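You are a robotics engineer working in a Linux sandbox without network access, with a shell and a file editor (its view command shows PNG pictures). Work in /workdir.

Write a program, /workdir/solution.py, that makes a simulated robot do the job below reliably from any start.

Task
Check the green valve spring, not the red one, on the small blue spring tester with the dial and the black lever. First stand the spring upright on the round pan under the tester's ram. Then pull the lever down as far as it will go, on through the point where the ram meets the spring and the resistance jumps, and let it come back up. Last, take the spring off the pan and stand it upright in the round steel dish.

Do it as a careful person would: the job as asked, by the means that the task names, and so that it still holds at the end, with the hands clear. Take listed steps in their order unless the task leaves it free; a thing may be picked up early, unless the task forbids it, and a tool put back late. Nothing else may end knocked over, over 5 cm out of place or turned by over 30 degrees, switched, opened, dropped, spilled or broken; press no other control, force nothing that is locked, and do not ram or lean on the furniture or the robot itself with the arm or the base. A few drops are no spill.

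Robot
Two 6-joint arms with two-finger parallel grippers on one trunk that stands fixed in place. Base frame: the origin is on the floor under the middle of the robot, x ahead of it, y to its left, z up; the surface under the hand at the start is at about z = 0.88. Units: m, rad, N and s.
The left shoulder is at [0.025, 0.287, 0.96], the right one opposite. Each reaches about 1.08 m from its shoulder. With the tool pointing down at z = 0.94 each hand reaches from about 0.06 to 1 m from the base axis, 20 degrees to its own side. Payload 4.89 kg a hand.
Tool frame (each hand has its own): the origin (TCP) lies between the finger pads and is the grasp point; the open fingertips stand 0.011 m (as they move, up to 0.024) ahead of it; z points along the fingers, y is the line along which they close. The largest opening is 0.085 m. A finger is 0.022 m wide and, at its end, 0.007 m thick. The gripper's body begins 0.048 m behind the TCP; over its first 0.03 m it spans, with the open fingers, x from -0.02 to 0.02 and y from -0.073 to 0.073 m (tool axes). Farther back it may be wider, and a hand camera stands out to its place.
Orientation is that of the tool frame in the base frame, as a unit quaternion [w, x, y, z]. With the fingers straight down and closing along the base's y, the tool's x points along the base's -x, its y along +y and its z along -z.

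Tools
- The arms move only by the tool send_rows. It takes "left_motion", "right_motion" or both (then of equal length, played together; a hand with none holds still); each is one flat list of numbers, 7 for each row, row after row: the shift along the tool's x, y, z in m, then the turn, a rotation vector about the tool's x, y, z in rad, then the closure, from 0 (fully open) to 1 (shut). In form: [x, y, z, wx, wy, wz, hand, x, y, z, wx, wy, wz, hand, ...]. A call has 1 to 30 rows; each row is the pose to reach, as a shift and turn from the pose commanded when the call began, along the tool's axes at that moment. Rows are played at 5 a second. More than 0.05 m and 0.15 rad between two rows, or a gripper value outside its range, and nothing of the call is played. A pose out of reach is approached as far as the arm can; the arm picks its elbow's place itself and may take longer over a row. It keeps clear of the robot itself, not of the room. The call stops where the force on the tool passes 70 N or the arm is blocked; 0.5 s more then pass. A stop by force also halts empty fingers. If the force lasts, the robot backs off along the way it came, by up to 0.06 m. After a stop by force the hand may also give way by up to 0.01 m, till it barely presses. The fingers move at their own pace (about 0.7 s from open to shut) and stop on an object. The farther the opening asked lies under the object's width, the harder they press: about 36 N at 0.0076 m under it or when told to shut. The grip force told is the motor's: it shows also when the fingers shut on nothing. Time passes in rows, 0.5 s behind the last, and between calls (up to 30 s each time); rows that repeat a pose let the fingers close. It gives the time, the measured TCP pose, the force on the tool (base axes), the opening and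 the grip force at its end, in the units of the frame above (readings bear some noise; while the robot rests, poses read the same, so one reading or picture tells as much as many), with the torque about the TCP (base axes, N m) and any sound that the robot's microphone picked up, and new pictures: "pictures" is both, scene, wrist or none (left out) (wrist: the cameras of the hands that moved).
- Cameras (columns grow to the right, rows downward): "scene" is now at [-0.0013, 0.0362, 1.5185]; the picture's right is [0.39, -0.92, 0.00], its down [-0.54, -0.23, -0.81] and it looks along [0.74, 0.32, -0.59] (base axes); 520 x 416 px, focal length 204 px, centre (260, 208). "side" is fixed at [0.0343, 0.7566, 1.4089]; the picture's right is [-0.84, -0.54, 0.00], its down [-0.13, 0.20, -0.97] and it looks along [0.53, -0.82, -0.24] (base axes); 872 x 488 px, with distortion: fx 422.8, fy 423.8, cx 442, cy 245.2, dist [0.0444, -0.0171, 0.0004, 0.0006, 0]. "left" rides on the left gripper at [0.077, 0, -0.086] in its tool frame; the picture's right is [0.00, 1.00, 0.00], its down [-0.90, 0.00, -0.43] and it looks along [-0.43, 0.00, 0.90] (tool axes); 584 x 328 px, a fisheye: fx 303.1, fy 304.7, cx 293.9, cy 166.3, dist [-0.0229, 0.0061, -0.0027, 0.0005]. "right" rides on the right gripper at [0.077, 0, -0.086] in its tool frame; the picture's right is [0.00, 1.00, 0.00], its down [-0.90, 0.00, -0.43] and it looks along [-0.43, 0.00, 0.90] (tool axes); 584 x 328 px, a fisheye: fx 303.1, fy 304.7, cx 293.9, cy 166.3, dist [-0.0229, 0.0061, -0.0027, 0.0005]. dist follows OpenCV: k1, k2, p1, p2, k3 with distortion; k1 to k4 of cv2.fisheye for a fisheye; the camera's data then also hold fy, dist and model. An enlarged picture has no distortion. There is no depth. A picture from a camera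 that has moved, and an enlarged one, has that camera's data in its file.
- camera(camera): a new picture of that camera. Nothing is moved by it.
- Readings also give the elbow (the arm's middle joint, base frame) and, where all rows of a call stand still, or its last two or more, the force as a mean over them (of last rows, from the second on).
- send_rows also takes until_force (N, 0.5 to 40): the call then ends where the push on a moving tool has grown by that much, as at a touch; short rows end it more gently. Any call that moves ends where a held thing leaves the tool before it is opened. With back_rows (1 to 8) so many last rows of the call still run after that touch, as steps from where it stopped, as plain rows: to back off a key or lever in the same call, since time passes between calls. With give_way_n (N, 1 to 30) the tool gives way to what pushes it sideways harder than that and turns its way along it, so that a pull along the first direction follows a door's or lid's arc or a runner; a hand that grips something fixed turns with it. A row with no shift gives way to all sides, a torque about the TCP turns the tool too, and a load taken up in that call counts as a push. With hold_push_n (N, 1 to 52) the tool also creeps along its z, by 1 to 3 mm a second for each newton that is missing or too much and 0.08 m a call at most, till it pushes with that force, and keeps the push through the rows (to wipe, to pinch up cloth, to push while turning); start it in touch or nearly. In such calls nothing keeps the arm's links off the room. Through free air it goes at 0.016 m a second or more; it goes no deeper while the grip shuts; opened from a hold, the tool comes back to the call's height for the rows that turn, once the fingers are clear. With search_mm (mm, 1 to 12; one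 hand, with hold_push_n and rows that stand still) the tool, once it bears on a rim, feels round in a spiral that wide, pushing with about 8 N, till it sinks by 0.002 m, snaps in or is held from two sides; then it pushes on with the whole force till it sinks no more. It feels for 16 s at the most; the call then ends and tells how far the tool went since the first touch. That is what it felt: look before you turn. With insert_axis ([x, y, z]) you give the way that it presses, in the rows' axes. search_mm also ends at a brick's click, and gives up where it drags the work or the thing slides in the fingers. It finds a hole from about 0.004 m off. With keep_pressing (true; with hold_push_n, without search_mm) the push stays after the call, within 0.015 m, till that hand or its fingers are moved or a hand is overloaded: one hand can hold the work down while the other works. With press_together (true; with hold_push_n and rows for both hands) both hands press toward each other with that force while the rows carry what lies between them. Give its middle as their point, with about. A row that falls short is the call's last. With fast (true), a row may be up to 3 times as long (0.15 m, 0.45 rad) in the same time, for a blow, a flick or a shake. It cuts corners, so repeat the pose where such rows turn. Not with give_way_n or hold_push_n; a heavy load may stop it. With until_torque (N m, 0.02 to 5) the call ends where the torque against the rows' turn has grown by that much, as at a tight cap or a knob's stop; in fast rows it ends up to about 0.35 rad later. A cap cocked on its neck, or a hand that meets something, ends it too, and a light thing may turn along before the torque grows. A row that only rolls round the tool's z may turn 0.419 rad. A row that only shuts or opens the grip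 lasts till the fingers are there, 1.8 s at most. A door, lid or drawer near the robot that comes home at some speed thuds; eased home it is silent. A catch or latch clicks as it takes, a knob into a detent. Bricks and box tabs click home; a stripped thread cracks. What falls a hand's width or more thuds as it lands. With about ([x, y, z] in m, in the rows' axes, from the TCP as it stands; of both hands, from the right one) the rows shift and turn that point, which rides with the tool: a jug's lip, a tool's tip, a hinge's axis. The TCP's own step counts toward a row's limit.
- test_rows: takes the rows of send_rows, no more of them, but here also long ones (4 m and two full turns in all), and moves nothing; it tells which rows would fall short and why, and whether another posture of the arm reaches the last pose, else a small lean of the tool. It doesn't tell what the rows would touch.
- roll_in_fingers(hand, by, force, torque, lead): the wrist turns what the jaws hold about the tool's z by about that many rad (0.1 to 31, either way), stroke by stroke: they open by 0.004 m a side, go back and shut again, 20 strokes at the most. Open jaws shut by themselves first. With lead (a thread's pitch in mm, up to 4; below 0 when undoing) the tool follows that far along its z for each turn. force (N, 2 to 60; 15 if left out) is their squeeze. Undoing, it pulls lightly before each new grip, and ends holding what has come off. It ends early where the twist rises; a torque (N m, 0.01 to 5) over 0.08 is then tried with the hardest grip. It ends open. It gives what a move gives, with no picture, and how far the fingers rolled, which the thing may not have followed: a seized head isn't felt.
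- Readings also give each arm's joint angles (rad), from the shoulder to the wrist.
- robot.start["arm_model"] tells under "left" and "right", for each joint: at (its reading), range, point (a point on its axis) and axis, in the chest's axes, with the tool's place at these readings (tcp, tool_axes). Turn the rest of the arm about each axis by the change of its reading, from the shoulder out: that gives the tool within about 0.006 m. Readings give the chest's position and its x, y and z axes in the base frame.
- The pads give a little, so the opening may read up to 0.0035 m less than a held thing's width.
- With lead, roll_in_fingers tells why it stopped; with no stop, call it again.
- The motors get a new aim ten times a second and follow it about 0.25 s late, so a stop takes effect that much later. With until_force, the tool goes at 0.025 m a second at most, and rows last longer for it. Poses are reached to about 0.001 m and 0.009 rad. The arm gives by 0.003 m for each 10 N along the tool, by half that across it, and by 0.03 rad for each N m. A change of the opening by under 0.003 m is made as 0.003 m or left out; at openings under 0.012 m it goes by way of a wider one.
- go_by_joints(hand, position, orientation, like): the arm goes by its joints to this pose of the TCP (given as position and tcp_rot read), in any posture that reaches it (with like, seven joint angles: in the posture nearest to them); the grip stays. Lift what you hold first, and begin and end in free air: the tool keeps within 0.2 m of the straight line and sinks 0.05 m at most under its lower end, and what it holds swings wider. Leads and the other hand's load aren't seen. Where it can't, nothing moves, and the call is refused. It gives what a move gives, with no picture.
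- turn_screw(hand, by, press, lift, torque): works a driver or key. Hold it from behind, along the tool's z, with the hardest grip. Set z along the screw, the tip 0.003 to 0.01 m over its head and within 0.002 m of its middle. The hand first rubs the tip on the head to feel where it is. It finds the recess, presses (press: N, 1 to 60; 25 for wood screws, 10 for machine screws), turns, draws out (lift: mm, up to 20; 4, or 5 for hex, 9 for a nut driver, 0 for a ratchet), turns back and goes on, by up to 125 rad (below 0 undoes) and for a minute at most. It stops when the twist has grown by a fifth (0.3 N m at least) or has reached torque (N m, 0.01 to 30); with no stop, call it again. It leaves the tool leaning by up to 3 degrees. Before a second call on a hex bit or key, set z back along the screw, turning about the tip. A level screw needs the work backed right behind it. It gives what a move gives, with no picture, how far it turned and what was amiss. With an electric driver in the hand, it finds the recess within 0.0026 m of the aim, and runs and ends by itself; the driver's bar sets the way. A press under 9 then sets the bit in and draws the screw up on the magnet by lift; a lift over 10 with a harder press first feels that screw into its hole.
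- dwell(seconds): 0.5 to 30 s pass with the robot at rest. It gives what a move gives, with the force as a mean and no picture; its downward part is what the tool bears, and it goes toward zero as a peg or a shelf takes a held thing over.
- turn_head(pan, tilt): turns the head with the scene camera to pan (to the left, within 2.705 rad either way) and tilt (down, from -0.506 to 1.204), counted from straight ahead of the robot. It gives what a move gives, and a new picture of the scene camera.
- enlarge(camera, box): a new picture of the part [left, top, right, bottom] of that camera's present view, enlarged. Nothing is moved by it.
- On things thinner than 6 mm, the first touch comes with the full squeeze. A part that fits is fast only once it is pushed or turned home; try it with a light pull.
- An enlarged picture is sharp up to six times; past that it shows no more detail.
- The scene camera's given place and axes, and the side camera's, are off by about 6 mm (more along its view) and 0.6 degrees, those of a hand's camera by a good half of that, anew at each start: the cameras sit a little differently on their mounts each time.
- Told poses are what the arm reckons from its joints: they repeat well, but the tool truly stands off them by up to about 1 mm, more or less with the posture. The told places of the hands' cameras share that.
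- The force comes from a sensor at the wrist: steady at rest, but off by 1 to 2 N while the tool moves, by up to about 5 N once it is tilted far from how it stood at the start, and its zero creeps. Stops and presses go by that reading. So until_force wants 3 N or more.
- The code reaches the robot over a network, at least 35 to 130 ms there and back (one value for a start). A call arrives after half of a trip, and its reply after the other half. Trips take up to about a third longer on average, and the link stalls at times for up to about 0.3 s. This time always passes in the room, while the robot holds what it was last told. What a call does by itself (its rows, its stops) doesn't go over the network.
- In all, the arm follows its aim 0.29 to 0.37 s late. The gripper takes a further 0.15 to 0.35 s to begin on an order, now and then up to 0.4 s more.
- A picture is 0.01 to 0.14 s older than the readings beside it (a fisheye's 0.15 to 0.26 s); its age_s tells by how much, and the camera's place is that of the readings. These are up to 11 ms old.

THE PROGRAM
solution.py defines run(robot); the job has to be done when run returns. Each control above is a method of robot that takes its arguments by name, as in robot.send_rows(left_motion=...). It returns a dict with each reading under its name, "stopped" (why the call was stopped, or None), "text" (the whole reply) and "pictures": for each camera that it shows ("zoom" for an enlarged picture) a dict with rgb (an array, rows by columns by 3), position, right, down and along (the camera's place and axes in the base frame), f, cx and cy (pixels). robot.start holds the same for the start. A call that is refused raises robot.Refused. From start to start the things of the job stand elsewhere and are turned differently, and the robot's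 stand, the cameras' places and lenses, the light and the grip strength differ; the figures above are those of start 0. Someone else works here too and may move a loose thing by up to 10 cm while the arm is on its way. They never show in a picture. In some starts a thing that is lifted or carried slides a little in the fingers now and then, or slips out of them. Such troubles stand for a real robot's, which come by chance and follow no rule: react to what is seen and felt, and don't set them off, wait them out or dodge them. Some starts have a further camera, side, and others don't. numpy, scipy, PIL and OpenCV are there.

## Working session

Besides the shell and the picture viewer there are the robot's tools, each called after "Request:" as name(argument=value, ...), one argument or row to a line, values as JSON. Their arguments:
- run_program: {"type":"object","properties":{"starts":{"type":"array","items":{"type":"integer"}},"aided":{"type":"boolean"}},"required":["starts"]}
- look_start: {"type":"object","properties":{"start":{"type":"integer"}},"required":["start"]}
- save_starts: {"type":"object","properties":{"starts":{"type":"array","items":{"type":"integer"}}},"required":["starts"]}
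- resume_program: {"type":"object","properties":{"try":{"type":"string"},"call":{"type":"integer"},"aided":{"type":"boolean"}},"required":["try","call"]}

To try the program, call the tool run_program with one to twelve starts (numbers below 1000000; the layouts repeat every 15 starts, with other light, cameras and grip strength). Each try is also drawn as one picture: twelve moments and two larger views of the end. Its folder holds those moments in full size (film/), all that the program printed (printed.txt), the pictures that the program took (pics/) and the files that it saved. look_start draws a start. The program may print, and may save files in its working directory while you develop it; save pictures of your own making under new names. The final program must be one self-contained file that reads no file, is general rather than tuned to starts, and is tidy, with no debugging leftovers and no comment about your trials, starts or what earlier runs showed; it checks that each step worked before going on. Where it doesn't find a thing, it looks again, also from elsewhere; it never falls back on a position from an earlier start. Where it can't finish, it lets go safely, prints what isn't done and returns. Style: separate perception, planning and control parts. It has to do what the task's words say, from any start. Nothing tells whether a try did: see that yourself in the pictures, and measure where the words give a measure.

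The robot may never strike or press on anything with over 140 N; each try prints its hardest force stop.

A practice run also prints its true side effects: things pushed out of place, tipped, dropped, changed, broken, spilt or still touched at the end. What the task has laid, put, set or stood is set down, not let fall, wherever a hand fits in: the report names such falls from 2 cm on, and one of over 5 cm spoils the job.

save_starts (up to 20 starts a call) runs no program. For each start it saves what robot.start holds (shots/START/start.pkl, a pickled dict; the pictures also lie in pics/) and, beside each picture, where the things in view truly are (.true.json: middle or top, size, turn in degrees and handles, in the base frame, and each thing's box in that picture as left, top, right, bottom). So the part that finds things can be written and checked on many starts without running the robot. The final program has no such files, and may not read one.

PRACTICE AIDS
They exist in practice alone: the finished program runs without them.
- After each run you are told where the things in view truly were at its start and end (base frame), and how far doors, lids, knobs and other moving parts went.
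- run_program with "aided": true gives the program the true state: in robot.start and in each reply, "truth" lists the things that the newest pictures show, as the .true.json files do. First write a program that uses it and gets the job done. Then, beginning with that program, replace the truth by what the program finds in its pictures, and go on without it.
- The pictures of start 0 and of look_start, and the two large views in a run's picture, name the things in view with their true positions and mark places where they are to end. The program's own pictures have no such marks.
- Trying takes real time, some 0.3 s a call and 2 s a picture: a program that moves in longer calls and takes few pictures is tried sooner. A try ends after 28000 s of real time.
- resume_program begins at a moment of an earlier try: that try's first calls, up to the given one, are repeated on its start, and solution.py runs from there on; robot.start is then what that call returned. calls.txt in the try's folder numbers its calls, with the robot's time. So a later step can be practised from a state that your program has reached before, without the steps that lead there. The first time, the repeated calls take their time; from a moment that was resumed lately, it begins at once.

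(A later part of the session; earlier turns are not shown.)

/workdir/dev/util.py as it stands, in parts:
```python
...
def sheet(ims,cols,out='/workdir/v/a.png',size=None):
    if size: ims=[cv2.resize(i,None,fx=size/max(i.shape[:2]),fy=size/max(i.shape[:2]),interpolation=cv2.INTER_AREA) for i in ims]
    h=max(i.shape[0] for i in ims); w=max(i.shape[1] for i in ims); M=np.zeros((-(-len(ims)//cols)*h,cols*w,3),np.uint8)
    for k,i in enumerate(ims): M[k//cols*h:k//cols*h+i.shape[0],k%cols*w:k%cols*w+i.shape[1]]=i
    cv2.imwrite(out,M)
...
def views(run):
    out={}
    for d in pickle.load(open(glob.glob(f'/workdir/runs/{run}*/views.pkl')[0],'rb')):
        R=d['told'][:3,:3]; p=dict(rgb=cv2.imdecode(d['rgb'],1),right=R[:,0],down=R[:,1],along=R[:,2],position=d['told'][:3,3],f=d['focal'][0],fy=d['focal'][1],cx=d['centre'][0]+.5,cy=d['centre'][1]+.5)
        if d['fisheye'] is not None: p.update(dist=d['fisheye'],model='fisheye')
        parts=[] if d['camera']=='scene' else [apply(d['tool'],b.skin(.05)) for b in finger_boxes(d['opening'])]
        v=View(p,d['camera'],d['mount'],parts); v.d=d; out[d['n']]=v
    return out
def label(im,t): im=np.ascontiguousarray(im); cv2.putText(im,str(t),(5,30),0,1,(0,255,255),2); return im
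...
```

```bash
cd /workdir && cat src/e_control.py; cat dev/debug.py; cat build.sh dbg.sh
```

```text
# ======================================================================================
# Control
# ======================================================================================

class Setback(Exception):
    """A step went wrong in a way that another attempt may mend."""


class Stuck(Exception):
    """The job cannot be taken any further."""


class Hand:
    """One arm with its gripper; turns poses and paths into calls of the robot."""

    def __init__(self, robot, name, readings):
        self.robot, self.name, self.readings = robot, name, readings
        chest = pose_of(readings["chest position"], np.array(readings["chest axes"]).T)
        self.arm = Arm(readings["arm_model"][name], chest)
        self.closure = 0.0

    def _reading(self, key):
        return np.array(self.readings[f"{self.name}_{key}"], float)

    @property
    def pose(self):
        turned = Rotation.from_quat(np.roll(self._reading("tcp_rot"), -1))
        return pose_of(self._reading("position"), turned.as_matrix())

    @property
    def angles(self):
        return self._reading("joint angles")[JOINTS]

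    @property
    def opening(self):
        return float(self._reading("gripper_width"))

    @property
    def force(self):
        return self._reading("ft_force")

    @property
    def torque(self):
        return self._reading("torque")

    def balls(self):
        return Balls(self.arm.balls(self.angles), self.arm.ball_radii)

    def _call(self, tool, **arguments):
        try:
            reply = tool(**arguments)
        except self.robot.Refused as refusal:
            raise Setback(f"a move was refused: {refusal}") from refusal
        self.readings.update(reply)
        return reply["stopped"]

    def step(self, steps, **options):
        """Play poses given in the tool's commanded frame; tells why that stopped, if it did."""
        shifts, spins = difference(np.eye(4), steps)
        rows = np.column_stack([shifts, spins, np.full(len(steps), self.closure)])
        return self._call(self.robot.send_rows, **{f"{self.name}_motion": rows.ravel().tolist()},
                          **options)

    def play(self, poses, **options):
        for first in range(0, len(poses), 22):
            stopped = self.step(inverse(self.pose) @ poses[first:first + 22], **options)
            if stopped:
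                raise Setback(stopped)

    def move(self, goal, step=0.012, **options):
        """Go straight to a pose."""
        self.play(line(self.pose, goal, step), **options)
        if not is_near(self.pose, goal, 0.004, 0.04):
            raise Setback("the hand fell short of its pose")

    def feel(self, goal, force, step):
        """Go straight toward a pose till something is touched; tells whether it was."""
        stopped = self.step(inverse(self.pose) @ line(self.pose, goal, step)[:30], until_force=force)
        if stopped and "force" not in stopped:
            raise Setback(stopped)
        return bool(stopped)

    def travel(self, path, gaps):
        """Follow a path of joint angles, slower where the gaps round the arm are small."""
        poses = self.arm.tool(path)
        shifts, spins = difference(np.vstack([self.pose[None], poses[:-1]]), poses)
        shares = np.maximum(np.linalg.norm(shifts, axis=1) / np.clip(0.6 * gaps, 0.012, 0.036),
                            np.linalg.norm(spins, axis=1) / 0.11)
        rows, filled, crossing = [], 0, False
        for index, angles in enumerate(path):
            if abs(angles[4]) < WRIST_SINGULAR - 0.08:
                if not crossing and index:
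                    self.play(np.array(rows + [poses[index - 1]]))
                rows, filled, crossing = [], 0, True
            elif crossing:
                self._by_joints(poses[index], angles)
                crossing = False
            else:
                filled += shares[index]
                if index + 1 == len(path) or filled + shares[index + 1] > 1:
                    rows, filled = rows + [poses[index]], 0
        self.play(np.array(rows))
        if np.abs(self.angles - path[-1]).max() > 0.15:
            raise Setback("the arm did not take the planned posture")

    def _by_joints(self, pose, angles):
        quaternion = np.roll(Rotation.from_matrix(pose[:3, :3]).as_quat(), 1)
        stopped = self._call(self.robot.go_by_joints, hand=self.name, position=pose[:3, 3].tolist(),
                             orientation=quaternion.tolist(), like=np.insert(angles, 2, 0).tolist())
        if stopped:
            raise Setback(stopped)

    def set_opening(self, opening):
        closure = float(np.clip(1 - opening / FULL_OPENING, 0, 1))
        if closure != self.closure:
            self.closure = closure
            self.step(np.tile(np.eye(4), (3, 1, 1)))

    def clasp(self, width):
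        """Shut the fingers; tells whether they hold a thing of about that width."""
        self.set_opening(0)
        return abs(self.opening - width) < 0.006


# Places to look from: the target in the tester's frame, heading, pitch and distance.
FRONT_STATION = ((-0.03, 0, 0.25), 0, 22, 0.37)
SURVEY_STATIONS = (FRONT_STATION, ((-0.03, 0, 0.08), -35, 45, 0.38), ((-0.1, 0, 0), 0, 75, 0.44),
                   ((-0.03, 0, 0.08), 35, 45, 0.38))
SEARCH_STATIONS = (*(((x, y, 0), 0, 72, 0.36) for x in (-0.2, 0.0) for y in (0.0, -0.25, 0.25)),
                   *SURVEY_STATIONS)


class Job:
    """Each step looks, plans, acts and checks, and starts over after a setback."""

    def __init__(self, robot):
        readings = dict(robot.start)
        self.hands = [Hand(robot, name, readings) for name in ("left", "right")]
        self.eyes = Eyes(robot)
        self.world = None
        self.held = None  # the spring's pose in the tool frame while it is held
        self.way_out = []  # poses that lead from close quarters back into free air
        self.views = []  # all that the tester and the cameras' mounts are fitted to
        self.sightings = []

    @property
    def hand(self):
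        return self.hands[0]

    def planner(self):
        return Planner(self.world, self.hand.arm, self.hand.angles, self.hands[1].balls(), self.held)

    def travel(self, *goals):
        """Take the working arm to the first of the joint goals that it can get to."""
        for goal in goals:
            route = self.planner().travel(goal, self.hand.opening)
            if route:
                return self.hand.travel(*route)
        raise Setback("no free path was found")

    def go_to_station(self, target, *wish):
        self.travel(*self.planner().viewpoints(apply(self.world.tester, [target])[0], *wish))

    def enter(self, poses):
        """Go warily through close quarters, keeping note of the way back."""
        for pose in poses:
            self.way_out.append(self.hand.pose)
            self.hand.move(pose, until_force=9)

    def back_out(self):
        while self.way_out:
            self.hand.move(self.way_out.pop(), step=0.008)

    def attempt(self, step, tries):
        """Repeat a step till it reports success."""
        for _ in range(tries):
            try:
                if step():
                    return
            except Setback as setback:
                print("Setback:", setback)
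                self.recover()
        raise Stuck("too many setbacks")

    def recover(self):
        if self.held is not None and abs(self.hand.opening - SPRING_WIDTH) > 0.006:
            self.held = None
        try:
            if self.held is None and self.hand.closure == 1:
                self.hand.set_opening(NEAR_OPENING)
            self.back_out()
        except Setback as setback:
            print("Setback on the way back:", setback)
        self.way_out.clear()

    # ---- Getting to know the bench ----------------------------------------------------

    def begin(self):
        found = self.eyes.search_tester()
        if found is None:
            raise Stuck("the spring tester was not found")
        tester, closer = found
        self.world, self.views = World(tester), [closer]
        self.take_in([self.eyes.overview(tester)])
        self.hands.sort(key=lambda hand: -np.linalg.norm(hand.arm.points[0] - tester[:3, 3]))
        self.change_hands()

    def change_hands(self):
        """Park the working arm and go on with the other, whose camera is calibrated first."""
        self.attempt(self.park, 3)
        self.hands.reverse()
        if all(view.camera != self.hand.name for view in self.views):
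            self.attempt(self.survey, 3)

    def park(self):
        self.travel(PARKED, PARKED + [0.3, -0.2, 0.2, 0, 0, 0.3])
        return True

    def survey(self):
        self.hand.set_opening(FULL_OPENING)
        closer, wide = [], []
        for station in SURVEY_STATIONS:
            try:
                self.go_to_station(*station)
            except Setback as setback:
                print("A place to look from was left out:", setback)
                continue
            closer.append(self.eyes.from_hand(self.hand))
            wide.append(self.eyes.from_hand(self.hand, wide=True))
        if len(closer) < 2:
            return False
        reaches = [0.025, 0.018, 0.012, 0.008, 0.005, 0.003, 0.002, 0.0015]
        mounts = dict(self.eyes.mounts)
        tester, quality = fit_tester(self.views + closer, self.world.tester, reaches, mounts)
        if quality < 0.45:
            return False
        self.world.tester, self.eyes.mounts = tester, mounts
        self.views += closer
        self.take_in(wide)
        return True

    def take_in(self, views):
        """Add wide views to the picture of the bench."""
        self.sightings += views
        for view in self.sightings:
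            view.remount(self.eyes.mounts[view.camera])
        for view in self.sightings:
            self.world.update(view)
        clouds = self.world.clouds()
        self.world.clutter = Clutter(self.world.tester, [(view, clouds) for view in self.sightings])

    def look(self, wide=False):
        """Update the world from the hand's camera; tells whether the green spring shows."""
        return self.world.update(self.eyes.from_hand(self.hand, wide), self.held is not None)

    def search(self, found):
        """Look from one place after another till found(view) holds."""
        def shows():
            return (found(self.eyes.from_hand(self.hand))
                    or found(self.eyes.from_hand(self.hand, wide=True))
                    or found(self.eyes.overview(self.world.tester)))

        if shows():
            return True
        for station in SEARCH_STATIONS:
            try:
                self.go_to_station(*station)
            except Setback:
                continue
            if shows():
                return True
        return False

    def locate_spring(self):
        self.world.green = None
        if not self.search(self.world.update):
            raise Stuck("the green spring was not found")

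    def locate_dish(self):
        def shows_dish(view):
            self.world.update(view, self.held is not None)
            return self.world.dish is not None

        if self.world.dish is None and not self.search(shows_dish):
            raise Stuck("the dish was not found")

    # ---- Moving the spring ------------------------------------------------------------

    def bring_spring(self, goals, arrived):
        """Stand the spring at one of goals(world), till arrived(world) is seen to hold."""
        def step():
            if self.held is not None:
                self.put_down(goals, None)
            if self.world.green is None:
                self.locate_spring()
            if arrived(self.world):
                return True
            transfer = self.planner().next_transfer(goals(self.world))
            if transfer is None:
                self.change_hands()
            elif self.pick_up(transfer):
                self.put_down(goals, transfer)
            return False

        self.attempt(step, 16)

    def spring_stays(self):
        """Look again; tells whether the spring is still where it was thought to be."""
        before = self.world.green
        if not self.look():
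            self.world.green = None
            return False
        after = self.world.green
        return (np.linalg.norm(spring_middle(after) - spring_middle(before)) < 0.005
                and after[:3, 2] @ before[:3, 2] > 0.98)

    def pick_up(self, transfer):
        """Take the spring, unless it turns out to be elsewhere than planned."""
        planned = self.world.green
        self.hand.set_opening(NEAR_OPENING)
        self.travel(transfer.pick.angles)
        hover, corner, final = transfer.pick.poses
        halfway = shifted(hover, 0.5 * (corner - hover)[:3, 3])
        for legs in ([], [halfway], [corner, final]):
            correction = spring_middle(self.world.green) - spring_middle(planned)
            self.enter([shifted(pose, correction) for pose in legs])
            in_sight = self.is_in_sight(self.world.green)
            if in_sight and not self.spring_stays():
                self.back_out()
                return False
        if not self.hand.clasp(SPRING_WIDTH):
            self.world.green = None
            raise Setback("the fingers did not close on the spring")
        self.held, self.world.green = between_fingers(inverse(self.hand.pose) @ self.world.green), None
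        self.back_out()
        return True

    def is_in_sight(self, spring):
        eye = (self.hand.pose @ HAND_CAMERA)[:3, 3]
        sight = spring_middle(spring) - eye
        return trace(self.world.supports(), eye, unit(sight)) > np.linalg.norm(sight)

    def check_grip(self):
        """See how the spring sits in the fingers; tells whether that is as it was."""
        view = self.eyes.from_hand(self.hand)
        held = find_held_spring(view, self.hand.pose, self.held, self.hand.opening)
        if abs(self.hand.opening - SPRING_WIDTH) > 0.006:
            raise Setback("the spring is no longer in the fingers")
        self.world.update(view, holding=True)
        before, self.held = self.held, self.held if held is None else held
        return is_near(before, self.held, 0.003, 0.06)

    def put_down(self, goals, transfer):
        """Set the held spring down at a goal or, if that is not to be had, on the bench."""
        direct = transfer is None or transfer.direct
        self.check_grip()
        for _ in range(4):
            dish = self.world.dish
            way = self.planner().way_to_unload(goals(self.world) if direct else transfer.goals)
            if way is None:
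                raise Setback("there is no way to set the spring down")
            self.travel(way.angles)
            if self.check_grip() and (dish is None or np.linalg.norm(self.world.dish - dish) < 0.004):
                break
        hover, corner, final = way.poses
        self.enter([corner, shifted(final, LIFT * Z)] if corner[2, 3] > final[2, 3] + 0.01 else [corner])
        if not self.hand.feel(shifted(final, -0.012 * Z), force=4, step=0.0012):
            raise Setback("the spring met nothing to stand on")
        self.hand.set_opening(NEAR_OPENING)
        self.held = None
        self.back_out()

    # ---- The lever --------------------------------------------------------------------

    def test_spring(self):
        """Press the spring on the pan once; tells whether the ram was felt to meet it."""
        way = self.planner().way_to_lever()
        if way is None:
            self.change_hands()
            return False
        self.hand.set_opening(NEAR_OPENING)
        self.travel(way.angles)
        self.enter(way.poses[-1:])
        if not self.hand.clasp(HANDLE_WIDTH):
            raise Setback("the fingers did not close on the lever's handle")
        stroke = LeverStroke(self.hand, self.world.tester, self.world.lever)
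        try:
            stroke.down()
        finally:
            stroke.up()
        self.hand.set_opening(NEAR_OPENING)
        self.back_out()
        self.inspect_tester()
        return True

    def inspect_tester(self):
        """See from the front where the lever and the spring are."""
        self.world.green = None
        self.go_to_station(*FRONT_STATION)
        view = self.eyes.from_hand(self.hand)
        self.world.update(view)
        self.world.lever = find_lever(view, self.world.tester) or 0.0


class LeverStroke:
    """Takes a gripped lever down to its stop and back along its arc."""

    def __init__(self, hand, tester, angle):
        self.hand, self.tester, self.aim = hand, tester, angle
        self.grip = inverse(tester @ lever_swing(angle)) @ hand.pose
        self.rest_force = hand.force

    def _spoke(self, tool):
        return apply(inverse(self.tester), [tool[:3, 3]])[0] - PIVOT

    @property
    def angle(self):
        return angle_about(-Y, self.grip[:3, 3] - PIVOT, self._spoke(self.hand.pose))

    @property
    def load(self):
        """The force on the hand along the lever, against the pull, and along the pivot."""
        axes = self.tester[:3, :3] @ turn(-Y, self.angle)
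        return (self.hand.force - self.rest_force) @ axes @ np.column_stack(
            [LEVER_REST, np.cross(Y, LEVER_REST), Y])

    def turn_to(self, aim):
        aims = np.linspace(self.aim, aim, int(abs(aim - self.aim) / (2 * DEG)) + 2)[1:]
        steps = inverse(lever_swing(self.aim) @ self.grip) @ lever_swing(aims) @ self.grip
        stopped = self.hand.step(np.vstack([steps, steps[-1:], steps[-1:]]))
        self.aim = self.angle if stopped else aim
        if stopped:
            raise Setback(stopped)

    def down(self):
        """Pull on through the spring's resistance till the lever stands against its stop."""
        while self.angle < LEVER_TRAVEL - 3.5 * DEG:
            if self.load[1] > 52 or self.aim > self.angle + 10 * DEG:
                raise Setback("the lever is blocked short of its stop")
            stride = 8 if self.aim < 36 * DEG else 3 if self.aim < 69 * DEG else 1.5
            self.turn_to(self.aim + stride * DEG)
        at_stop = min(self.load[1] + 13, 60)
        while self.load[1] < at_stop:
            if self.angle > LEVER_TRAVEL + 6 * DEG:
                raise Setback("the lever's stop was not felt")
            self.turn_to(self.aim + 1 * DEG)

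    def up(self):
        """Guide the lever back till it is all but home."""
        while self.aim > 1.1 * DEG and self.load[1] > -12:
            self.turn_to(max(self.aim - (20 if self.aim > 25 * DEG else 8) * DEG, 1 * DEG))


def run(robot):
    job = Job(robot)
    job.begin()
    job.locate_dish()
    job.bring_spring(pan_goals, is_on_pan)
    job.attempt(job.test_spring, 3)
    job.bring_spring(dish_goals, is_in_dish)
    job.attempt(job.park, 3)


# ---- dev-only tracing ----
import pickle as _pk, time as _time, traceback as _tb
np.set_printoptions(precision=4, suppress=True, linewidth=170)
_S = dict(views=[], truth={}, job=None, n=0)
def _log(*a):
    j = _S['job']; print('[%3d %5.1f]' % (_S['n'], j.hand.readings['clock'] if j else 0), *a)
def _wrap(cls, name, after=None, before=None):
    f = getattr(cls, name)
    def g(self, *a, **k):
        if before: before(self, *a, **k)
        t = _time.process_time(); r = f(self, *a, **k)
        if after: after(self, r, _time.process_time() - t, *a, **k)
        return r
    setattr(cls, name, g)
class _Robot:
    def __init__(s, r): s._r = r; s.start = r.start; s.Refused = r.Refused
    def __getattr__(s, n):
        f = getattr(s._r, n)
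        def g(**k):
            _S['n'] += 1; rep = f(**k)
            if rep.get('pictures'): _S['last_truth'] = rep.get('truth')
            if rep.get('stopped'): _log('STOP', rep['stopped'][:90])
            return rep
        return g
def _view_after(self, v, t, camera, box=None, hand_parts=()):
    v.n = _S['n']; v.truth = _S.get('last_truth') or []; j = _S['job']
    _S['views'].append(dict(n=v.n, camera=camera, wide=box is None, rgb=cv2.imencode('.png', v.rgb)[1], told=v.told, focal=v.focal, centre=v.centre, fisheye=v.fisheye, truth=v.truth, tool=j.hand.pose, opening=j.hand.opening, held=j.held, mount=self.mounts[camera].copy(), tester=j.world and j.world.tester, dish=j.world and j.world.dish))
_wrap(Eyes, '_view', _view_after)
def _err(v, name, p, key):
    c = [(p - np.array(t[key])) * 1e3 for t in getattr(v, 'truth', []) if t['name'] == name]
    return min(c, key=np.linalg.norm).round(1) if c else p.round(3)
_upd = World.update
def _update(self, v, holding=False):
    d, r = self.dish, self.reds; ok = _upd(self, v, holding)
    _log(' see#%d' % getattr(v, 'n', -1), v.camera, 'G', (_err(v, 'valve spring', apply(self.green, [.017 * Z])[0], 'centre'), round(float(self.green[2, 2]))) if ok else '-',
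         'R', _err(v, 'valve spring', apply(self.reds[-1], [.017 * Z])[0], 'centre') if self.reds is not r else '-', 'D', _err(v, 'parts dish', self.dish + .014 * Z, 'top') if self.dish is not d else '-')
    return ok
World.update = _update
def _way(w): 
    if w is None: return None
    f = w.poses[-1]; return 'at %s z %s y %s gap %.1f worth %.1f q5 %.1f' % (f[:3, 3].round(3), f[:3, 2].round(2), f[:3, 1].round(2), w.gap * 1e3, w.worth * 1e3, w.angles[4])
_wrap(Planner, 'next_transfer', lambda s, r, t, *a: _log('transfer %.1fs' % t, r and (_way(r.pick), r.direct)))
_wrap(Planner, 'way_to_unload', lambda s, r, t, *a: _log('unload %.1fs' % t, _way(r)))
_wrap(Planner, 'way_to_lever', lambda s, r, t, *a: _log('lever %.1fs' % t, _way(r)))
_wrap(Planner, 'travel', lambda s, r, t, goal, *a: _log('travel %.1fs' % t, goal.round(2), r and (len(r[0]), round(float(r[1].min()), 3))))
def _survey(s, r, t):
    tr = [x for v in s.views for x in getattr(v, 'truth', []) if x['name'] == 'spring tester pan']; T = s.world.tester
    _log('survey', r, s.hand.name, 'tester', ((T[:3, 3] - [*tr[0]['top'][:2], .88]) * 1e3).round(1) if tr else T[:3, 3], 'yaw %.2f' % (np.arctan2(T[1, 0], T[0, 0]) / DEG), 'mount', s.eyes.mounts[s.hand.name])
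_wrap(Job, 'survey', _survey)
def _held(s): 
    h = s.held; tr = [(apply(inverse(s.hand.pose), [t['centre']])[0] * 1e3).round(1) for t in _S.get('last_truth') or [] if t['name'] == 'valve spring']
    return 'c %s pitch %.1f' % ((apply(h, [.017 * Z])[0] * 1e3).round(1), np.arctan2(-h[2, 2], h[0, 2]) / DEG) + ' true %s' % tr[:1]
_wrap(Job, 'check_grip', lambda s, r, t: _log('grip', r, _held(s), 'w', s.hand.opening))
_wrap(Hand, 'feel', lambda s, r, t, goal, **k: _log('feel', r, 'left %.1f' % ((s.pose[2, 3] - goal[2, 3]) * 1e3), 'F', s.force, 'T', s.torque))
_wrap(Hand, 'clasp', lambda s, r, t, w: _log('clasp', r, s.opening, s._reading('finger_force'), 'F', s.force))
_wrap(LeverStroke, 'turn_to', lambda s, r, t, *a: _log('  aim %.1f is %.1f' % (s.aim / DEG, s.angle / DEG), s.load.round(1), 'T', s.hand.torque, s.hand.opening))
_wrap(Job, 'inspect_tester', lambda s, r, t: _log('lever at %.1f' % (s.world.lever / DEG)))
_mv = Hand.move
def _move(s, goal, *a, **k):
    try: _mv(s, goal, *a, **k)
    except Setback: _log('move miss', difference(s.pose, goal), s.force, s.angles, s.readings['text'][:300]); raise
Hand.move = _move
_init = Job.__init__
def _job(self, robot): _init(self, robot); _S['job'] = self
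Job.__init__ = _job
_run = run
def run(robot):
    try: _run(_Robot(robot))
    except Exception: _tb.print_exc(file=__import__('sys').stdout)
    finally:
        _pk.dump(_S['views'], open('views.pkl', 'wb')); _log('END'); print(' ' * 1500)
#!/bin/sh
cat src/a_*.py src/b_*.py src/c_*.py $(ls src/d_*.py src/e_*.py src/f_*.py 2>/dev/null) > dev/sol.py
#!/bin/sh
cd /workdir && ./build.sh && cat dev/sol.py dev/debug.py > solution.py && python3 -c "import solution" && rm -rf __pycache__
```

```bash
cd /workdir && cat dev/util.py dev/sub.py; ls runs; ls runs/010*; ls dev
```

```text
import json,pickle,glob,time,sys,os
import sol
from sol import *
np.set_printoptions(precision=4,suppress=True,linewidth=170)
def pic(path):
    d=json.load(open(path[:-4]+'.json')); d['rgb']=cv2.imread(path)[...,::-1].copy(); return d
def hand_parts(p,opening=0.085):
    v=View(p,'x'); tool=v.told@inverse(HAND_CAMERA)
    return [apply(tool,b.skin(0.02)) for b in finger_boxes(opening)]
def truth(s):
    th={}
    for f in glob.glob(f'/workdir/shots/{s%15}/pics/*.true.json'):
        for t in json.load(open(f))['things']: th[t['name']]=t
    t=th['spring tester pan']; T=pose_of([*t['top'][:2],.88],turn(Z,(t['yaw']+90)*DEG))
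    return T,np.array([*th['valve spring']['centre'][:2],.88]),np.array([*th['parts dish']['top'][:2],.88])
def draw(view,pose,outline,im=None,col=(0,255,0)):
    im=view.rgb[...,::-1].copy() if im is None else im
    o=outline(apply(inverse(pose),[view.eye])[0])
    for u in view.project(apply(pose,o[:,:3])):
        if np.all(np.abs(u)<5000): cv2.circle(im,tuple((u*16).astype(int)),20,col,-1,cv2.LINE_AA,4)
    return im
def sheet(ims,cols,out='/workdir/v/a.png',size=None):
    if size: ims=[cv2.resize(i,None,fx=size/max(i.shape[:2]),fy=size/max(i.shape[:2]),interpolation=cv2.INTER_AREA) for i in ims]
    h=max(i.shape[0] for i in ims); w=max(i.shape[1] for i in ims); M=np.zeros((-(-len(ims)//cols)*h,cols*w,3),np.uint8)
    for k,i in enumerate(ims): M[k//cols*h:k//cols*h+i.shape[0],k%cols*w:k%cols*w+i.shape[1]]=i
    cv2.imwrite(out,M)
def mapsim(v):
    m=v.maps; cols=np.array([[255,80,0],[0,255,0],[0,0,255],[0,130,160],[255,255,255],[110,0,110],[0,0,0]],float)
    return np.clip(m@cols,0,255).astype(np.uint8)
def start(s): return pickle.load(open(f'/workdir/shots/{s}/start.pkl','rb'))
def arms(d):
    chest=pose_of(d['chest position'],np.array(d['chest axes']).T); return {n:Arm(d['arm_model'][n],chest) for n in('left','right')}
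def scene_world(s):
    d=start(s); T,g,di=truth(s); v=View(d['pictures']['scene'],'scene'); mounts={'scene':np.zeros(6)}
    fit_outline([v],tester_outline,lambda x:T,[1.],[.025,.015,.008,.005],mounts)
    w=World(T); w.update(v); w.dish=di; w.green=pose_of(g); w.clutter=Clutter(T,[(v,w.clouds())]); return d,w,v
def views(run):
    out={}
    for d in pickle.load(open(glob.glob(f'/workdir/runs/{run}*/views.pkl')[0],'rb')):
        R=d['told'][:3,:3]; p=dict(rgb=cv2.imdecode(d['rgb'],1),right=R[:,0],down=R[:,1],along=R[:,2],position=d['told'][:3,3],f=d['focal'][0],fy=d['focal'][1],cx=d['centre'][0]+.5,cy=d['centre'][1]+.5)
        if d['fisheye'] is not None: p.update(dist=d['fisheye'],model='fisheye')
        parts=[] if d['camera']=='scene' else [apply(d['tool'],b.skin(.05)) for b in finger_boxes(d['opening'])]
        v=View(p,d['camera'],d['mount'],parts); v.d=d; out[d['n']]=v
    return out
def label(im,t): im=np.ascontiguousarray(im); cv2.putText(im,str(t),(5,30),0,1,(0,255,255),2); return im
def greens(v): return [np.array(t['centre']) for t in v.d['truth'] if t['name']=='valve spring']
def sub(p,*pairs):
    p='/workdir/'+p; s=open(p).read()
    for a,b in pairs:
        assert a in s,(p,a); s=s.replace(a,b)
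    open(p,'w').write(s)
def between(p,a,b):
    s=open('/workdir/'+p).read(); i=s.index(a); return s[i:s.index(b,i)]
002_start0
004_start0
005_start0
006_start0
007_start0
008_start13
009_start1
010_start2
calls.txt
film
film.png
pics
printed.txt
solution.py
views.pkl
c1.py
c2.py
ctl.py
debug.py
fitdims.py
k1.py
kin.py
l1.py
lib.py
m1.py
m2.py
m3.py
m4.py
p1.py
p2.py
sol.py
sub.py
t1.py
t2.py
util.py
v1.py
v2.py
v3.py
v4.py
v5.py
v6.py
v7.py
x1.py
x2.py
x3.py
```

```bash
cd /workdir && cut -c1-190 runs/010*/printed.txt | grep -v '^ *$' | grep -v '  aim' | sed -n '1,200p' | tail -75
```

```text
[107 209.4] travel 0.1s [ 0.63  0.19  1.94  0.18 -1.84  0.1 ] (34, 0.044)
[109 211.6]  see#109 left G - R [-0.7 -2.8  2.2] D [ 3.2 -1.2  2.2]
[109 211.6] grip False c [ 19.5   0.  -13.8] pitch 31.8 true [array([-13.3,  -0. ,  12.3])] w 0.0343
[109 211.6] unload 0.1s None
Setback: there is no way to set the spring down
[110 211.6]  see#110 left G - R [-1.5 -1.5  2.2] D [ 3.1 -0.9  2.2]
[110 211.6] grip False c [ 20.    0.  -18.1] pitch 26.0 true [array([-13.3,  -0. ,  12.3])] w 0.0343
[110 211.6] unload 0.1s None
Setback: there is no way to set the spring down
[111 211.6]  see#111 left G - R [-1.5 -1.7  2.2] D [ 2.9 -0.8  2.2]
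[111 211.6] grip True c [ 21.4   0.  -19.7] pitch 28.2 true [array([-13.3,  -0. ,  12.3])] w 0.0343
[111 211.6] unload 0.1s None
Setback: there is no way to set the spring down
[112 211.6]  see#112 left G - R [-1.7 -0.8  2.2] D [ 3.2 -0.9  2.2]
[112 211.6] grip False c [ 25.4   0.  -20.4] pitch 29.8 true [array([-13.3,  -0. ,  12.3])] w 0.0343
[112 211.6] unload 0.1s None
Setback: there is no way to set the spring down
[113 211.6]  see#113 left G - R [-1.6 -1.4  2.2] D [ 3.3 -1.1  2.2]
[113 211.6] grip False c [ 20.    0.  -16.8] pitch 27.4 true [array([-13.3,  -0. ,  12.3])] w 0.0343
[113 211.6] unload 0.1s None
Setback: there is no way to set the spring down
[114 211.6]  see#114 left G - R [-1.4 -1.5  2.2] D [ 3.  -1.   2.2]
[114 211.6] grip False c [ 23.9   0.  -19.3] pitch 31.5 true [array([-13.3,  -0. ,  12.3])] w 0.0343
[114 211.6] unload 0.1s None
Setback: there is no way to set the spring down
[115 211.6]  see#115 left G - R [-1.7 -0.8  2.2] D [ 3.3 -0.9  2.2]
[115 211.6] grip False c [ 19.3   0.  -14.1] pitch 31.7 true [array([-13.3,  -0. ,  12.3])] w 0.0343
[115 211.6] unload 0.1s None
Setback: there is no way to set the spring down
[116 211.6]  see#116 left G - R [-1.4 -1.5  2.2] D [ 3.3 -1.1  2.2]
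[116 211.6] grip False c [ 23.8   0.  -21. ] pitch 27.3 true [array([-13.3,  -0. ,  12.3])] w 0.0343
[116 211.6] unload 0.1s None
Setback: there is no way to set the spring down
[117 211.6]  see#117 left G - R [-1.6 -0.8  2.2] D [ 3.2 -0.9  2.2]
[117 211.6] grip False c [ 21.9   0.  -19.4] pitch 32.0 true [array([-13.3,  -0. ,  12.3])] w 0.0343
[117 211.6] unload 0.1s None
Setback: there is no way to set the spring down
[118 211.6]  see#118 left G - R [-1.5 -1.7  2.2] D [ 3.2 -0.9  2.2]
[118 211.6] grip False c [ 24.5   0.  -18.9] pitch 35.0 true [array([-13.3,  -0. ,  12.3])] w 0.0343
[118 211.6] unload 0.1s None
Setback: there is no way to set the spring down
[119 211.6]  see#119 left G - R [-1.4 -1.4  2.2] D [ 3.2 -0.9  2.2]
[119 211.6] grip False c [ 19.4   0.  -16.2] pitch 30.8 true [array([-13.3,  -0. ,  12.3])] w 0.0343
[119 211.6] unload 0.1s None
Setback: there is no way to set the spring down
[120 211.6]  see#120 left G - R [-1.5 -1.5  2.2] D [ 3.2 -0.9  2.2]
[120 211.6] grip False c [ 20.8   0.  -19.7] pitch 29.2 true [array([-13.3,  -0. ,  12.3])] w 0.0343
[120 211.6] unload 0.1s None
Setback: there is no way to set the spring down
[121 211.6]  see#121 left G - R [-1.4 -1.9  2.2] D [ 3.3 -1.1  2.2]
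[121 211.6] grip True c [ 22.2   0.  -17.9] pitch 28.7 true [array([-13.3,  -0. ,  12.3])] w 0.0343
[121 211.6] unload 0.1s None
Setback: there is no way to set the spring down
[122 211.6]  see#122 left G - R [-1.7 -0.8  2.2] D [ 3.2 -0.9  2.2]
[122 211.6] grip True c [ 22.1   0.  -18.8] pitch 30.1 true [array([-13.3,  -0. ,  12.3])] w 0.0343
[122 211.6] unload 0.1s None
Setback: there is no way to set the spring down
[123 211.6]  see#123 left G - R [-1.5 -1.8  2.2] D [ 3.2 -1.   2.2]
[123 211.6] grip True c [ 20.6   0.  -18.4] pitch 30.3 true [array([-13.3,  -0. ,  12.3])] w 0.0343
[123 211.6] unload 0.1s None
Setback: there is no way to set the spring down
Traceback (most recent call last):
  File "solution.py", line 1852, in run
    try: _run(_Robot(robot))
         ~~~~^^^^^^^^^^^^^^^
  File "solution.py", line 1781, in run
    job.bring_spring(dish_goals, is_in_dish)
    ~~~~~~~~~~~~~~~~^^^^^^^^^^^^^^^^^^^^^^^^
  File "solution.py", line 1626, in bring_spring
    self.attempt(step, 16)
    ~~~~~~~~~~~~^^^^^^^^^^
  File "solution.py", line 1504, in attempt
    raise Stuck("too many setbacks")
<run_path>.Stuck: too many setbacks
[123 211.6] END
```

```bash
cd /workdir && cut -c1-190 runs/010*/printed.txt | grep -v '^ *$' | grep -v '  aim' | head -110; cat > dev/w1.py <<'E'
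from util import *
V=views('010')
print([(n,v.camera,v.d['wide'],v.d['held'] is not None) for n,v in V.items()])
ims=[label(v.rgb[...,::-1],n) for n,v in V.items() if v.d['held'] is not None and n<111]
sheet(ims,3,size=500)
E
cd dev && python3 w1.py
```

```text
[  3   0.0]  see#3 scene G (array([-8.9, -0.3, -8.5]), 1) R [  98.1 -132.    -8.5] D [-5.6  0.1 -8.5]
[  3   0.0] travel 0.1s [-0.15 -0.15  0.85  0.7   1.57 -0.15] (55, 0.09)
[  4   5.1] travel 0.1s [ 0.72  0.07  1.82  0.32 -2.29 -0.  ] (152, 0.031)
[  9  15.2] travel 0.1s [ 0.65  0.23  1.65 -0.18 -2.14  0.27] (33, 0.046)
[ 12  16.9] travel 0.1s [ 0.72  0.21  1.36 -0.85 -2.08  0.51] (33, 0.043)
[ 15  18.8] travel 0.1s [-0.07 -0.11  1.9  -0.28 -0.95 -0.31] (110, 0.045)
[ 18  21.4]  see#3 scene G (array([-3.8, -0.1,  3. ]), 1) R [ 102.7 -131.4    3. ] D [0.3 0.2 3. ]
[ 18  21.4]  see#9 right G - R - D [ 158.4 -515.6    3. ]
[ 18  21.4]  see#12 right G (array([-1.3,  1.7,  3. ]), 1) R [-2.6  2.2  3. ] D -
[ 18  21.4]  see#15 right G (array([-2. ,  1.3,  3. ]), 1) R [-3.1  1.7  3. ] D [ 0.5 -0.2  3. ]
[ 18  21.4]  see#18 right G (array([-2.5, -0.4,  3. ]), 1) R - D [-1.6 -0.1  3. ]
[ 18  21.4] survey True right tester [-1.4  0.6  3. ] yaw -0.11 mount [0.0012 0.0045 0.0037 0.0019 0.0009 0.0002]
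[ 18  21.4] transfer 4.5s ('at [ 0.566 -0.134  0.909] z [ 0.71  0.59 -0.39] y [ 0.64 -0.77  0.  ] gap 7.4 worth 10.6 q5 -0.9', True)
[ 19  33.1] travel 0.1s [-0.09  0.02  2.14  0.04 -0.86 -0.38] (25, 0.055)
[ 21  34.8]  see#21 right G (array([-2.9, -1.1,  3. ]), 1) R - D [-1.6  0.7  3. ]
[ 23  37.5]  see#23 right G (array([-2.2, -1. ,  3. ]), 1) R - D [-0.8  0.1  3. ]
[ 26  43.1]  see#26 right G (array([-2.1, -1.2,  3. ]), 1) R - D -
[ 27  45.7] clasp True 0.0356 41.6 F [1.3 2.2 1.1]
[ 31  50.7]  see#31 right G - R - D [-1.4  0.5  3. ]
[ 31  50.7] grip True c [-6.5  0.  11.2] pitch 22.7 true [array([-7.7, -0.3, 13.3])] w 0.0356
[ 31  50.7] unload 0.3s at [ 0.748 -0.054  0.995] z [ 0.71  0.59 -0.39] y [ 0.64 -0.77  0.  ] gap 6.6 worth 9.3 q5 -1.0
[ 31  50.7] travel 0.1s [ 0.04  0.33  1.73 -0.01 -0.97 -0.29] (40, 0.027)
[ 33  53.7]  see#33 right G - R - D -
[ 33  53.7] grip True c [-6.5  0.  11.9] pitch 23.7 true [array([-8.4, -0.4, 14. ])] w 0.0356
[ 35  59.3] STOP stopped in row 8 (right hand): the force on the tool changed by as much as was asked; the 
[ 35  61.4] feel True left 11.5 F [1.2 1.9 1.4] T [-0.21  0.3  -0.03]
[ 38  66.6]  see#38 right G (array([-2.1, -0.9,  3. ]), 1) R - D [294.4  66.3   3. ]
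[ 38  66.6] lever 0.7s at [ 0.668 -0.097  1.278] z [-0.13  0.79 -0.61] y [0.71 0.5  0.5 ] gap 69.8 worth 36.2 q5 0.7
[ 38  66.6] travel 0.5s [-0.1   0.46  0.68  0.81  0.69  0.48] (179, 0.039)
[ 43  82.5] clasp True 0.0253 42.4 F [-5.1  0.1 -1. ]
[ 74 137.6] travel 0.1s [ 0.72  0.08  1.78  0.29 -2.29 -0.  ] (186, 0.032)
[ 78 145.8]  see#78 right G (array([-1.9,  1. ,  3. ]), 1) R - D [ 285.7 -384.7    3. ]
[ 78 145.8] lever at 2.3
[ 78 145.8] transfer 6.9s None
[ 78 145.8] travel 0.1s [-0.15 -0.15  0.85  0.7   1.57 -0.15] (168, 0.05)
[ 81 163.1] travel 0.1s [ 0.78  0.    1.8   0.23 -2.14 -0.  ] (167, 0.058)
[ 86 173.0] travel 0.1s [ 0.25  0.    1.75 -0.24 -1.24 -0.15] (53, 0.059)
[ 89 175.1] travel 0.1s [ 0.74  0.28  1.24 -0.84 -1.96  0.36] (84, 0.064)
[ 92 177.0] travel 0.1s [ 0.7   0.17  1.57 -0.27 -2.    0.19] (34, 0.064)
[ 95 178.7]  see#3 scene G (array([-3.9, -0.3,  2.2]), 1) R [ 102.4 -132.2    2.2] D [ 0.5 -0.   2.2]
[ 95 178.7]  see#9 right G - R - D [ 157.8 -513.5    2.2]
[ 95 178.7]  see#12 right G (array([-1.4,  1.4,  2.2]), 1) R [-2.7  1.7  2.2] D -
[ 95 178.7]  see#15 right G (array([-2.2,  0.9,  2.2]), 1) R [-3.3  1.1  2.2] D [ 0.5 -0.6  2.2]
[ 95 178.7]  see#18 right G (array([-2.4, -0.6,  2.2]), 1) R - D [-1.3 -0.3  2.2]
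[ 95 178.7]  see#86 left G (array([-1.5,  0.6,  2.2]), 1) R - D [ -50.5 -597.4    2.2]
[ 95 178.7]  see#89 left G (array([-0.6,  1.2,  2.2]), 1) R [-2.   0.   2.2] D [1.8 1.2 2.2]
[ 95 178.7]  see#92 left G (array([-0.2, -0.2,  2.2]), 1) R [-2.3  0.3  2.2] D [-0.4 -0.7  2.2]
[ 95 178.7]  see#95 left G (array([-1.5, -0. ,  2.2]), 1) R [-2.4 -0.3  2.2] D [-0.2  0.5  2.2]
[ 95 178.7] survey True left tester [-1.2  0.1  2.2] yaw -0.29 mount [ 0.0039  0.     -0.004   0.0044  0.0062  0.0031]
[ 95 178.7] transfer 2.6s ('at [ 0.745 -0.045  0.998] z [ 0.88 -0.32 -0.34] y [-0.34 -0.94  0.  ] gap 6.4 worth 9.2 q5 -1.7', True)
[ 96 191.7] travel 0.1s [ 0.49  0.41  1.61  0.1  -1.71  0.05] (35, 0.046)
[ 98 193.7]  see#98 left G (array([-0.4,  1. ,  2.2]), 1) R - D -
[100 197.4]  see#100 left G (array([0.3, 0.8, 2.2]), 1) R - D [ 280.9 -362.4    2.2]
[103 203.9] clasp True 0.0343 41.5 F [ 2.5  1.  -2.1]
[107 209.4]  see#107 left G - R - D -
[107 209.4] grip True c [-11.7   0.   11.7] pitch 20.8 true [array([-12.8,   0.1,  12.8])] w 0.0343
[107 209.4] unload 0.2s at [ 0.548 -0.007  0.914] z [ 0.88 -0.32 -0.36] y [-0.34 -0.94  0.  ] gap 10.1 worth 13.3 q5 -1.8
[107 209.4] travel 0.1s [ 0.63  0.19  1.94  0.18 -1.84  0.1 ] (34, 0.044)
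[109 211.6]  see#109 left G - R [-0.7 -2.8  2.2] D [ 3.2 -1.2  2.2]
[109 211.6] grip False c [ 19.5   0.  -13.8] pitch 31.8 true [array([-13.3,  -0. ,  12.3])] w 0.0343
[109 211.6] unload 0.1s None
Setback: there is no way to set the spring down
[110 211.6]  see#110 left G - R [-1.5 -1.5  2.2] D [ 3.1 -0.9  2.2]
[110 211.6] grip False c [ 20.    0.  -18.1] pitch 26.0 true [array([-13.3,  -0. ,  12.3])] w 0.0343
[110 211.6] unload 0.1s None
Setback: there is no way to set the spring down
[111 211.6]  see#111 left G - R [-1.5 -1.7  2.2] D [ 2.9 -0.8  2.2]
[111 211.6] grip True c [ 21.4   0.  -19.7] pitch 28.2 true [array([-13.3,  -0. ,  12.3])] w 0.0343
[111 211.6] unload 0.1s None
Setback: there is no way to set the spring down
[112 211.6]  see#112 left G - R [-1.7 -0.8  2.2] D [ 3.2 -0.9  2.2]
[112 211.6] grip False c [ 25.4   0.  -20.4] pitch 29.8 true [array([-13.3,  -0. ,  12.3])] w 0.0343
[112 211.6] unload 0.1s None
Setback: there is no way to set the spring down
[113 211.6]  see#113 left G - R [-1.6 -1.4  2.2] D [ 3.3 -1.1  2.2]
[113 211.6] grip False c [ 20.    0.  -16.8] pitch 27.4 true [array([-13.3,  -0. ,  12.3])] w 0.0343
[113 211.6] unload 0.1s None
Setback: there is no way to set the spring down
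[114 211.6]  see#114 left G - R [-1.4 -1.5  2.2] D [ 3.  -1.   2.2]
[114 211.6] grip False c [ 23.9   0.  -19.3] pitch 31.5 true [array([-13.3,  -0. ,  12.3])] w 0.0343
[114 211.6] unload 0.1s None
Setback: there is no way to set the spring down
[115 211.6]  see#115 left G - R [-1.7 -0.8  2.2] D [ 3.3 -0.9  2.2]
[115 211.6] grip False c [ 19.3   0.  -14.1] pitch 31.7 true [array([-13.3,  -0. ,  12.3])] w 0.0343
[115 211.6] unload 0.1s None
Setback: there is no way to set the spring down
[116 211.6]  see#116 left G - R [-1.4 -1.5  2.2] D [ 3.3 -1.1  2.2]
[116 211.6] grip False c [ 23.8   0.  -21. ] pitch 27.3 true [array([-13.3,  -0. ,  12.3])] w 0.0343
[116 211.6] unload 0.1s None
Setback: there is no way to set the spring down
[117 211.6]  see#117 left G - R [-1.6 -0.8  2.2] D [ 3.2 -0.9  2.2]
[117 211.6] grip False c [ 21.9   0.  -19.4] pitch 32.0 true [array([-13.3,  -0. ,  12.3])] w 0.0343
[117 211.6] unload 0.1s None
Setback: there is no way to set the spring down
[118 211.6]  see#118 left G - R [-1.5 -1.7  2.2] D [ 3.2 -0.9  2.2]
[118 211.6] grip False c [ 24.5   0.  -18.9] pitch 35.0 true [array([-13.3,  -0. ,  12.3])] w 0.0343
[118 211.6] unload 0.1s None
Setback: there is no way to set the spring down
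[119 211.6]  see#119 left G - R [-1.4 -1.4  2.2] D [ 3.2 -0.9  2.2]
[119 211.6] grip False c [ 19.4   0.  -16.2] pitch 30.8 true [array([-13.3,  -0. ,  12.3])] w 0.0343
[119 211.6] unload 0.1s None
Setback: there is no way to set the spring down
[120 211.6]  see#120 left G - R [-1.5 -1.5  2.2] D [ 3.2 -0.9  2.2]
[120 211.6] grip False c [ 20.8   0.  -19.7] pitch 29.2 true [array([-13.3,  -0. ,  12.3])] w 0.0343
[120 211.6] unload 0.1s None
Setback: there is no way to set the spring down
[121 211.6]  see#121 left G - R [-1.4 -1.9  2.2] D [ 3.3 -1.1  2.2]
[121 211.6] grip True c [ 22.2   0.  -17.9] pitch 28.7 true [array([-13.3,  -0. ,  12.3])] w 0.0343
[121 211.6] unload 0.1s None
Setback: there is no way to set the spring down
[(2, 'scene', False, False), (3, 'scene', False, False), (8, 'right', False, False), (9, 'right', True, False), (11, 'right', False, False), (12, 'right', True, False), (14, 'right', False, False), (15, 'right', True, False), (17, 'right', False, False), (18, 'right', True, False), (21, 'right', False, False), (23, 'right', False, False), (26, 'right', False, False), (31, 'right', False, True), (33, 'right', False, True), (38, 'right', False, False), (78, 'right', False, False), (85, 'left', False, False), (86, 'left', True, False), (88, 'left', False, False), (89, 'left', True, False), (91, 'left', False, False), (92, 'left', True, False), (94, 'left', False, False), (95, 'left', True, False), (98, 'left', False, False), (100, 'left', False, False), (107, 'left', False, True), (109, 'left', False, True), (110, 'left', False, True), (111, 'left', False, True), (112, 'left', False, True), (113, 'left', False, True), (114, 'left', False, True), (115, 'left', False, True), (116, 'left', False, True), (117, 'left', False, True), (118, 'left', False, True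), (119, 'left', False, True), (120, 'left', False, True), (121, 'left', False, True), (122, 'left', False, True), (123, 'left', False, True)]
```

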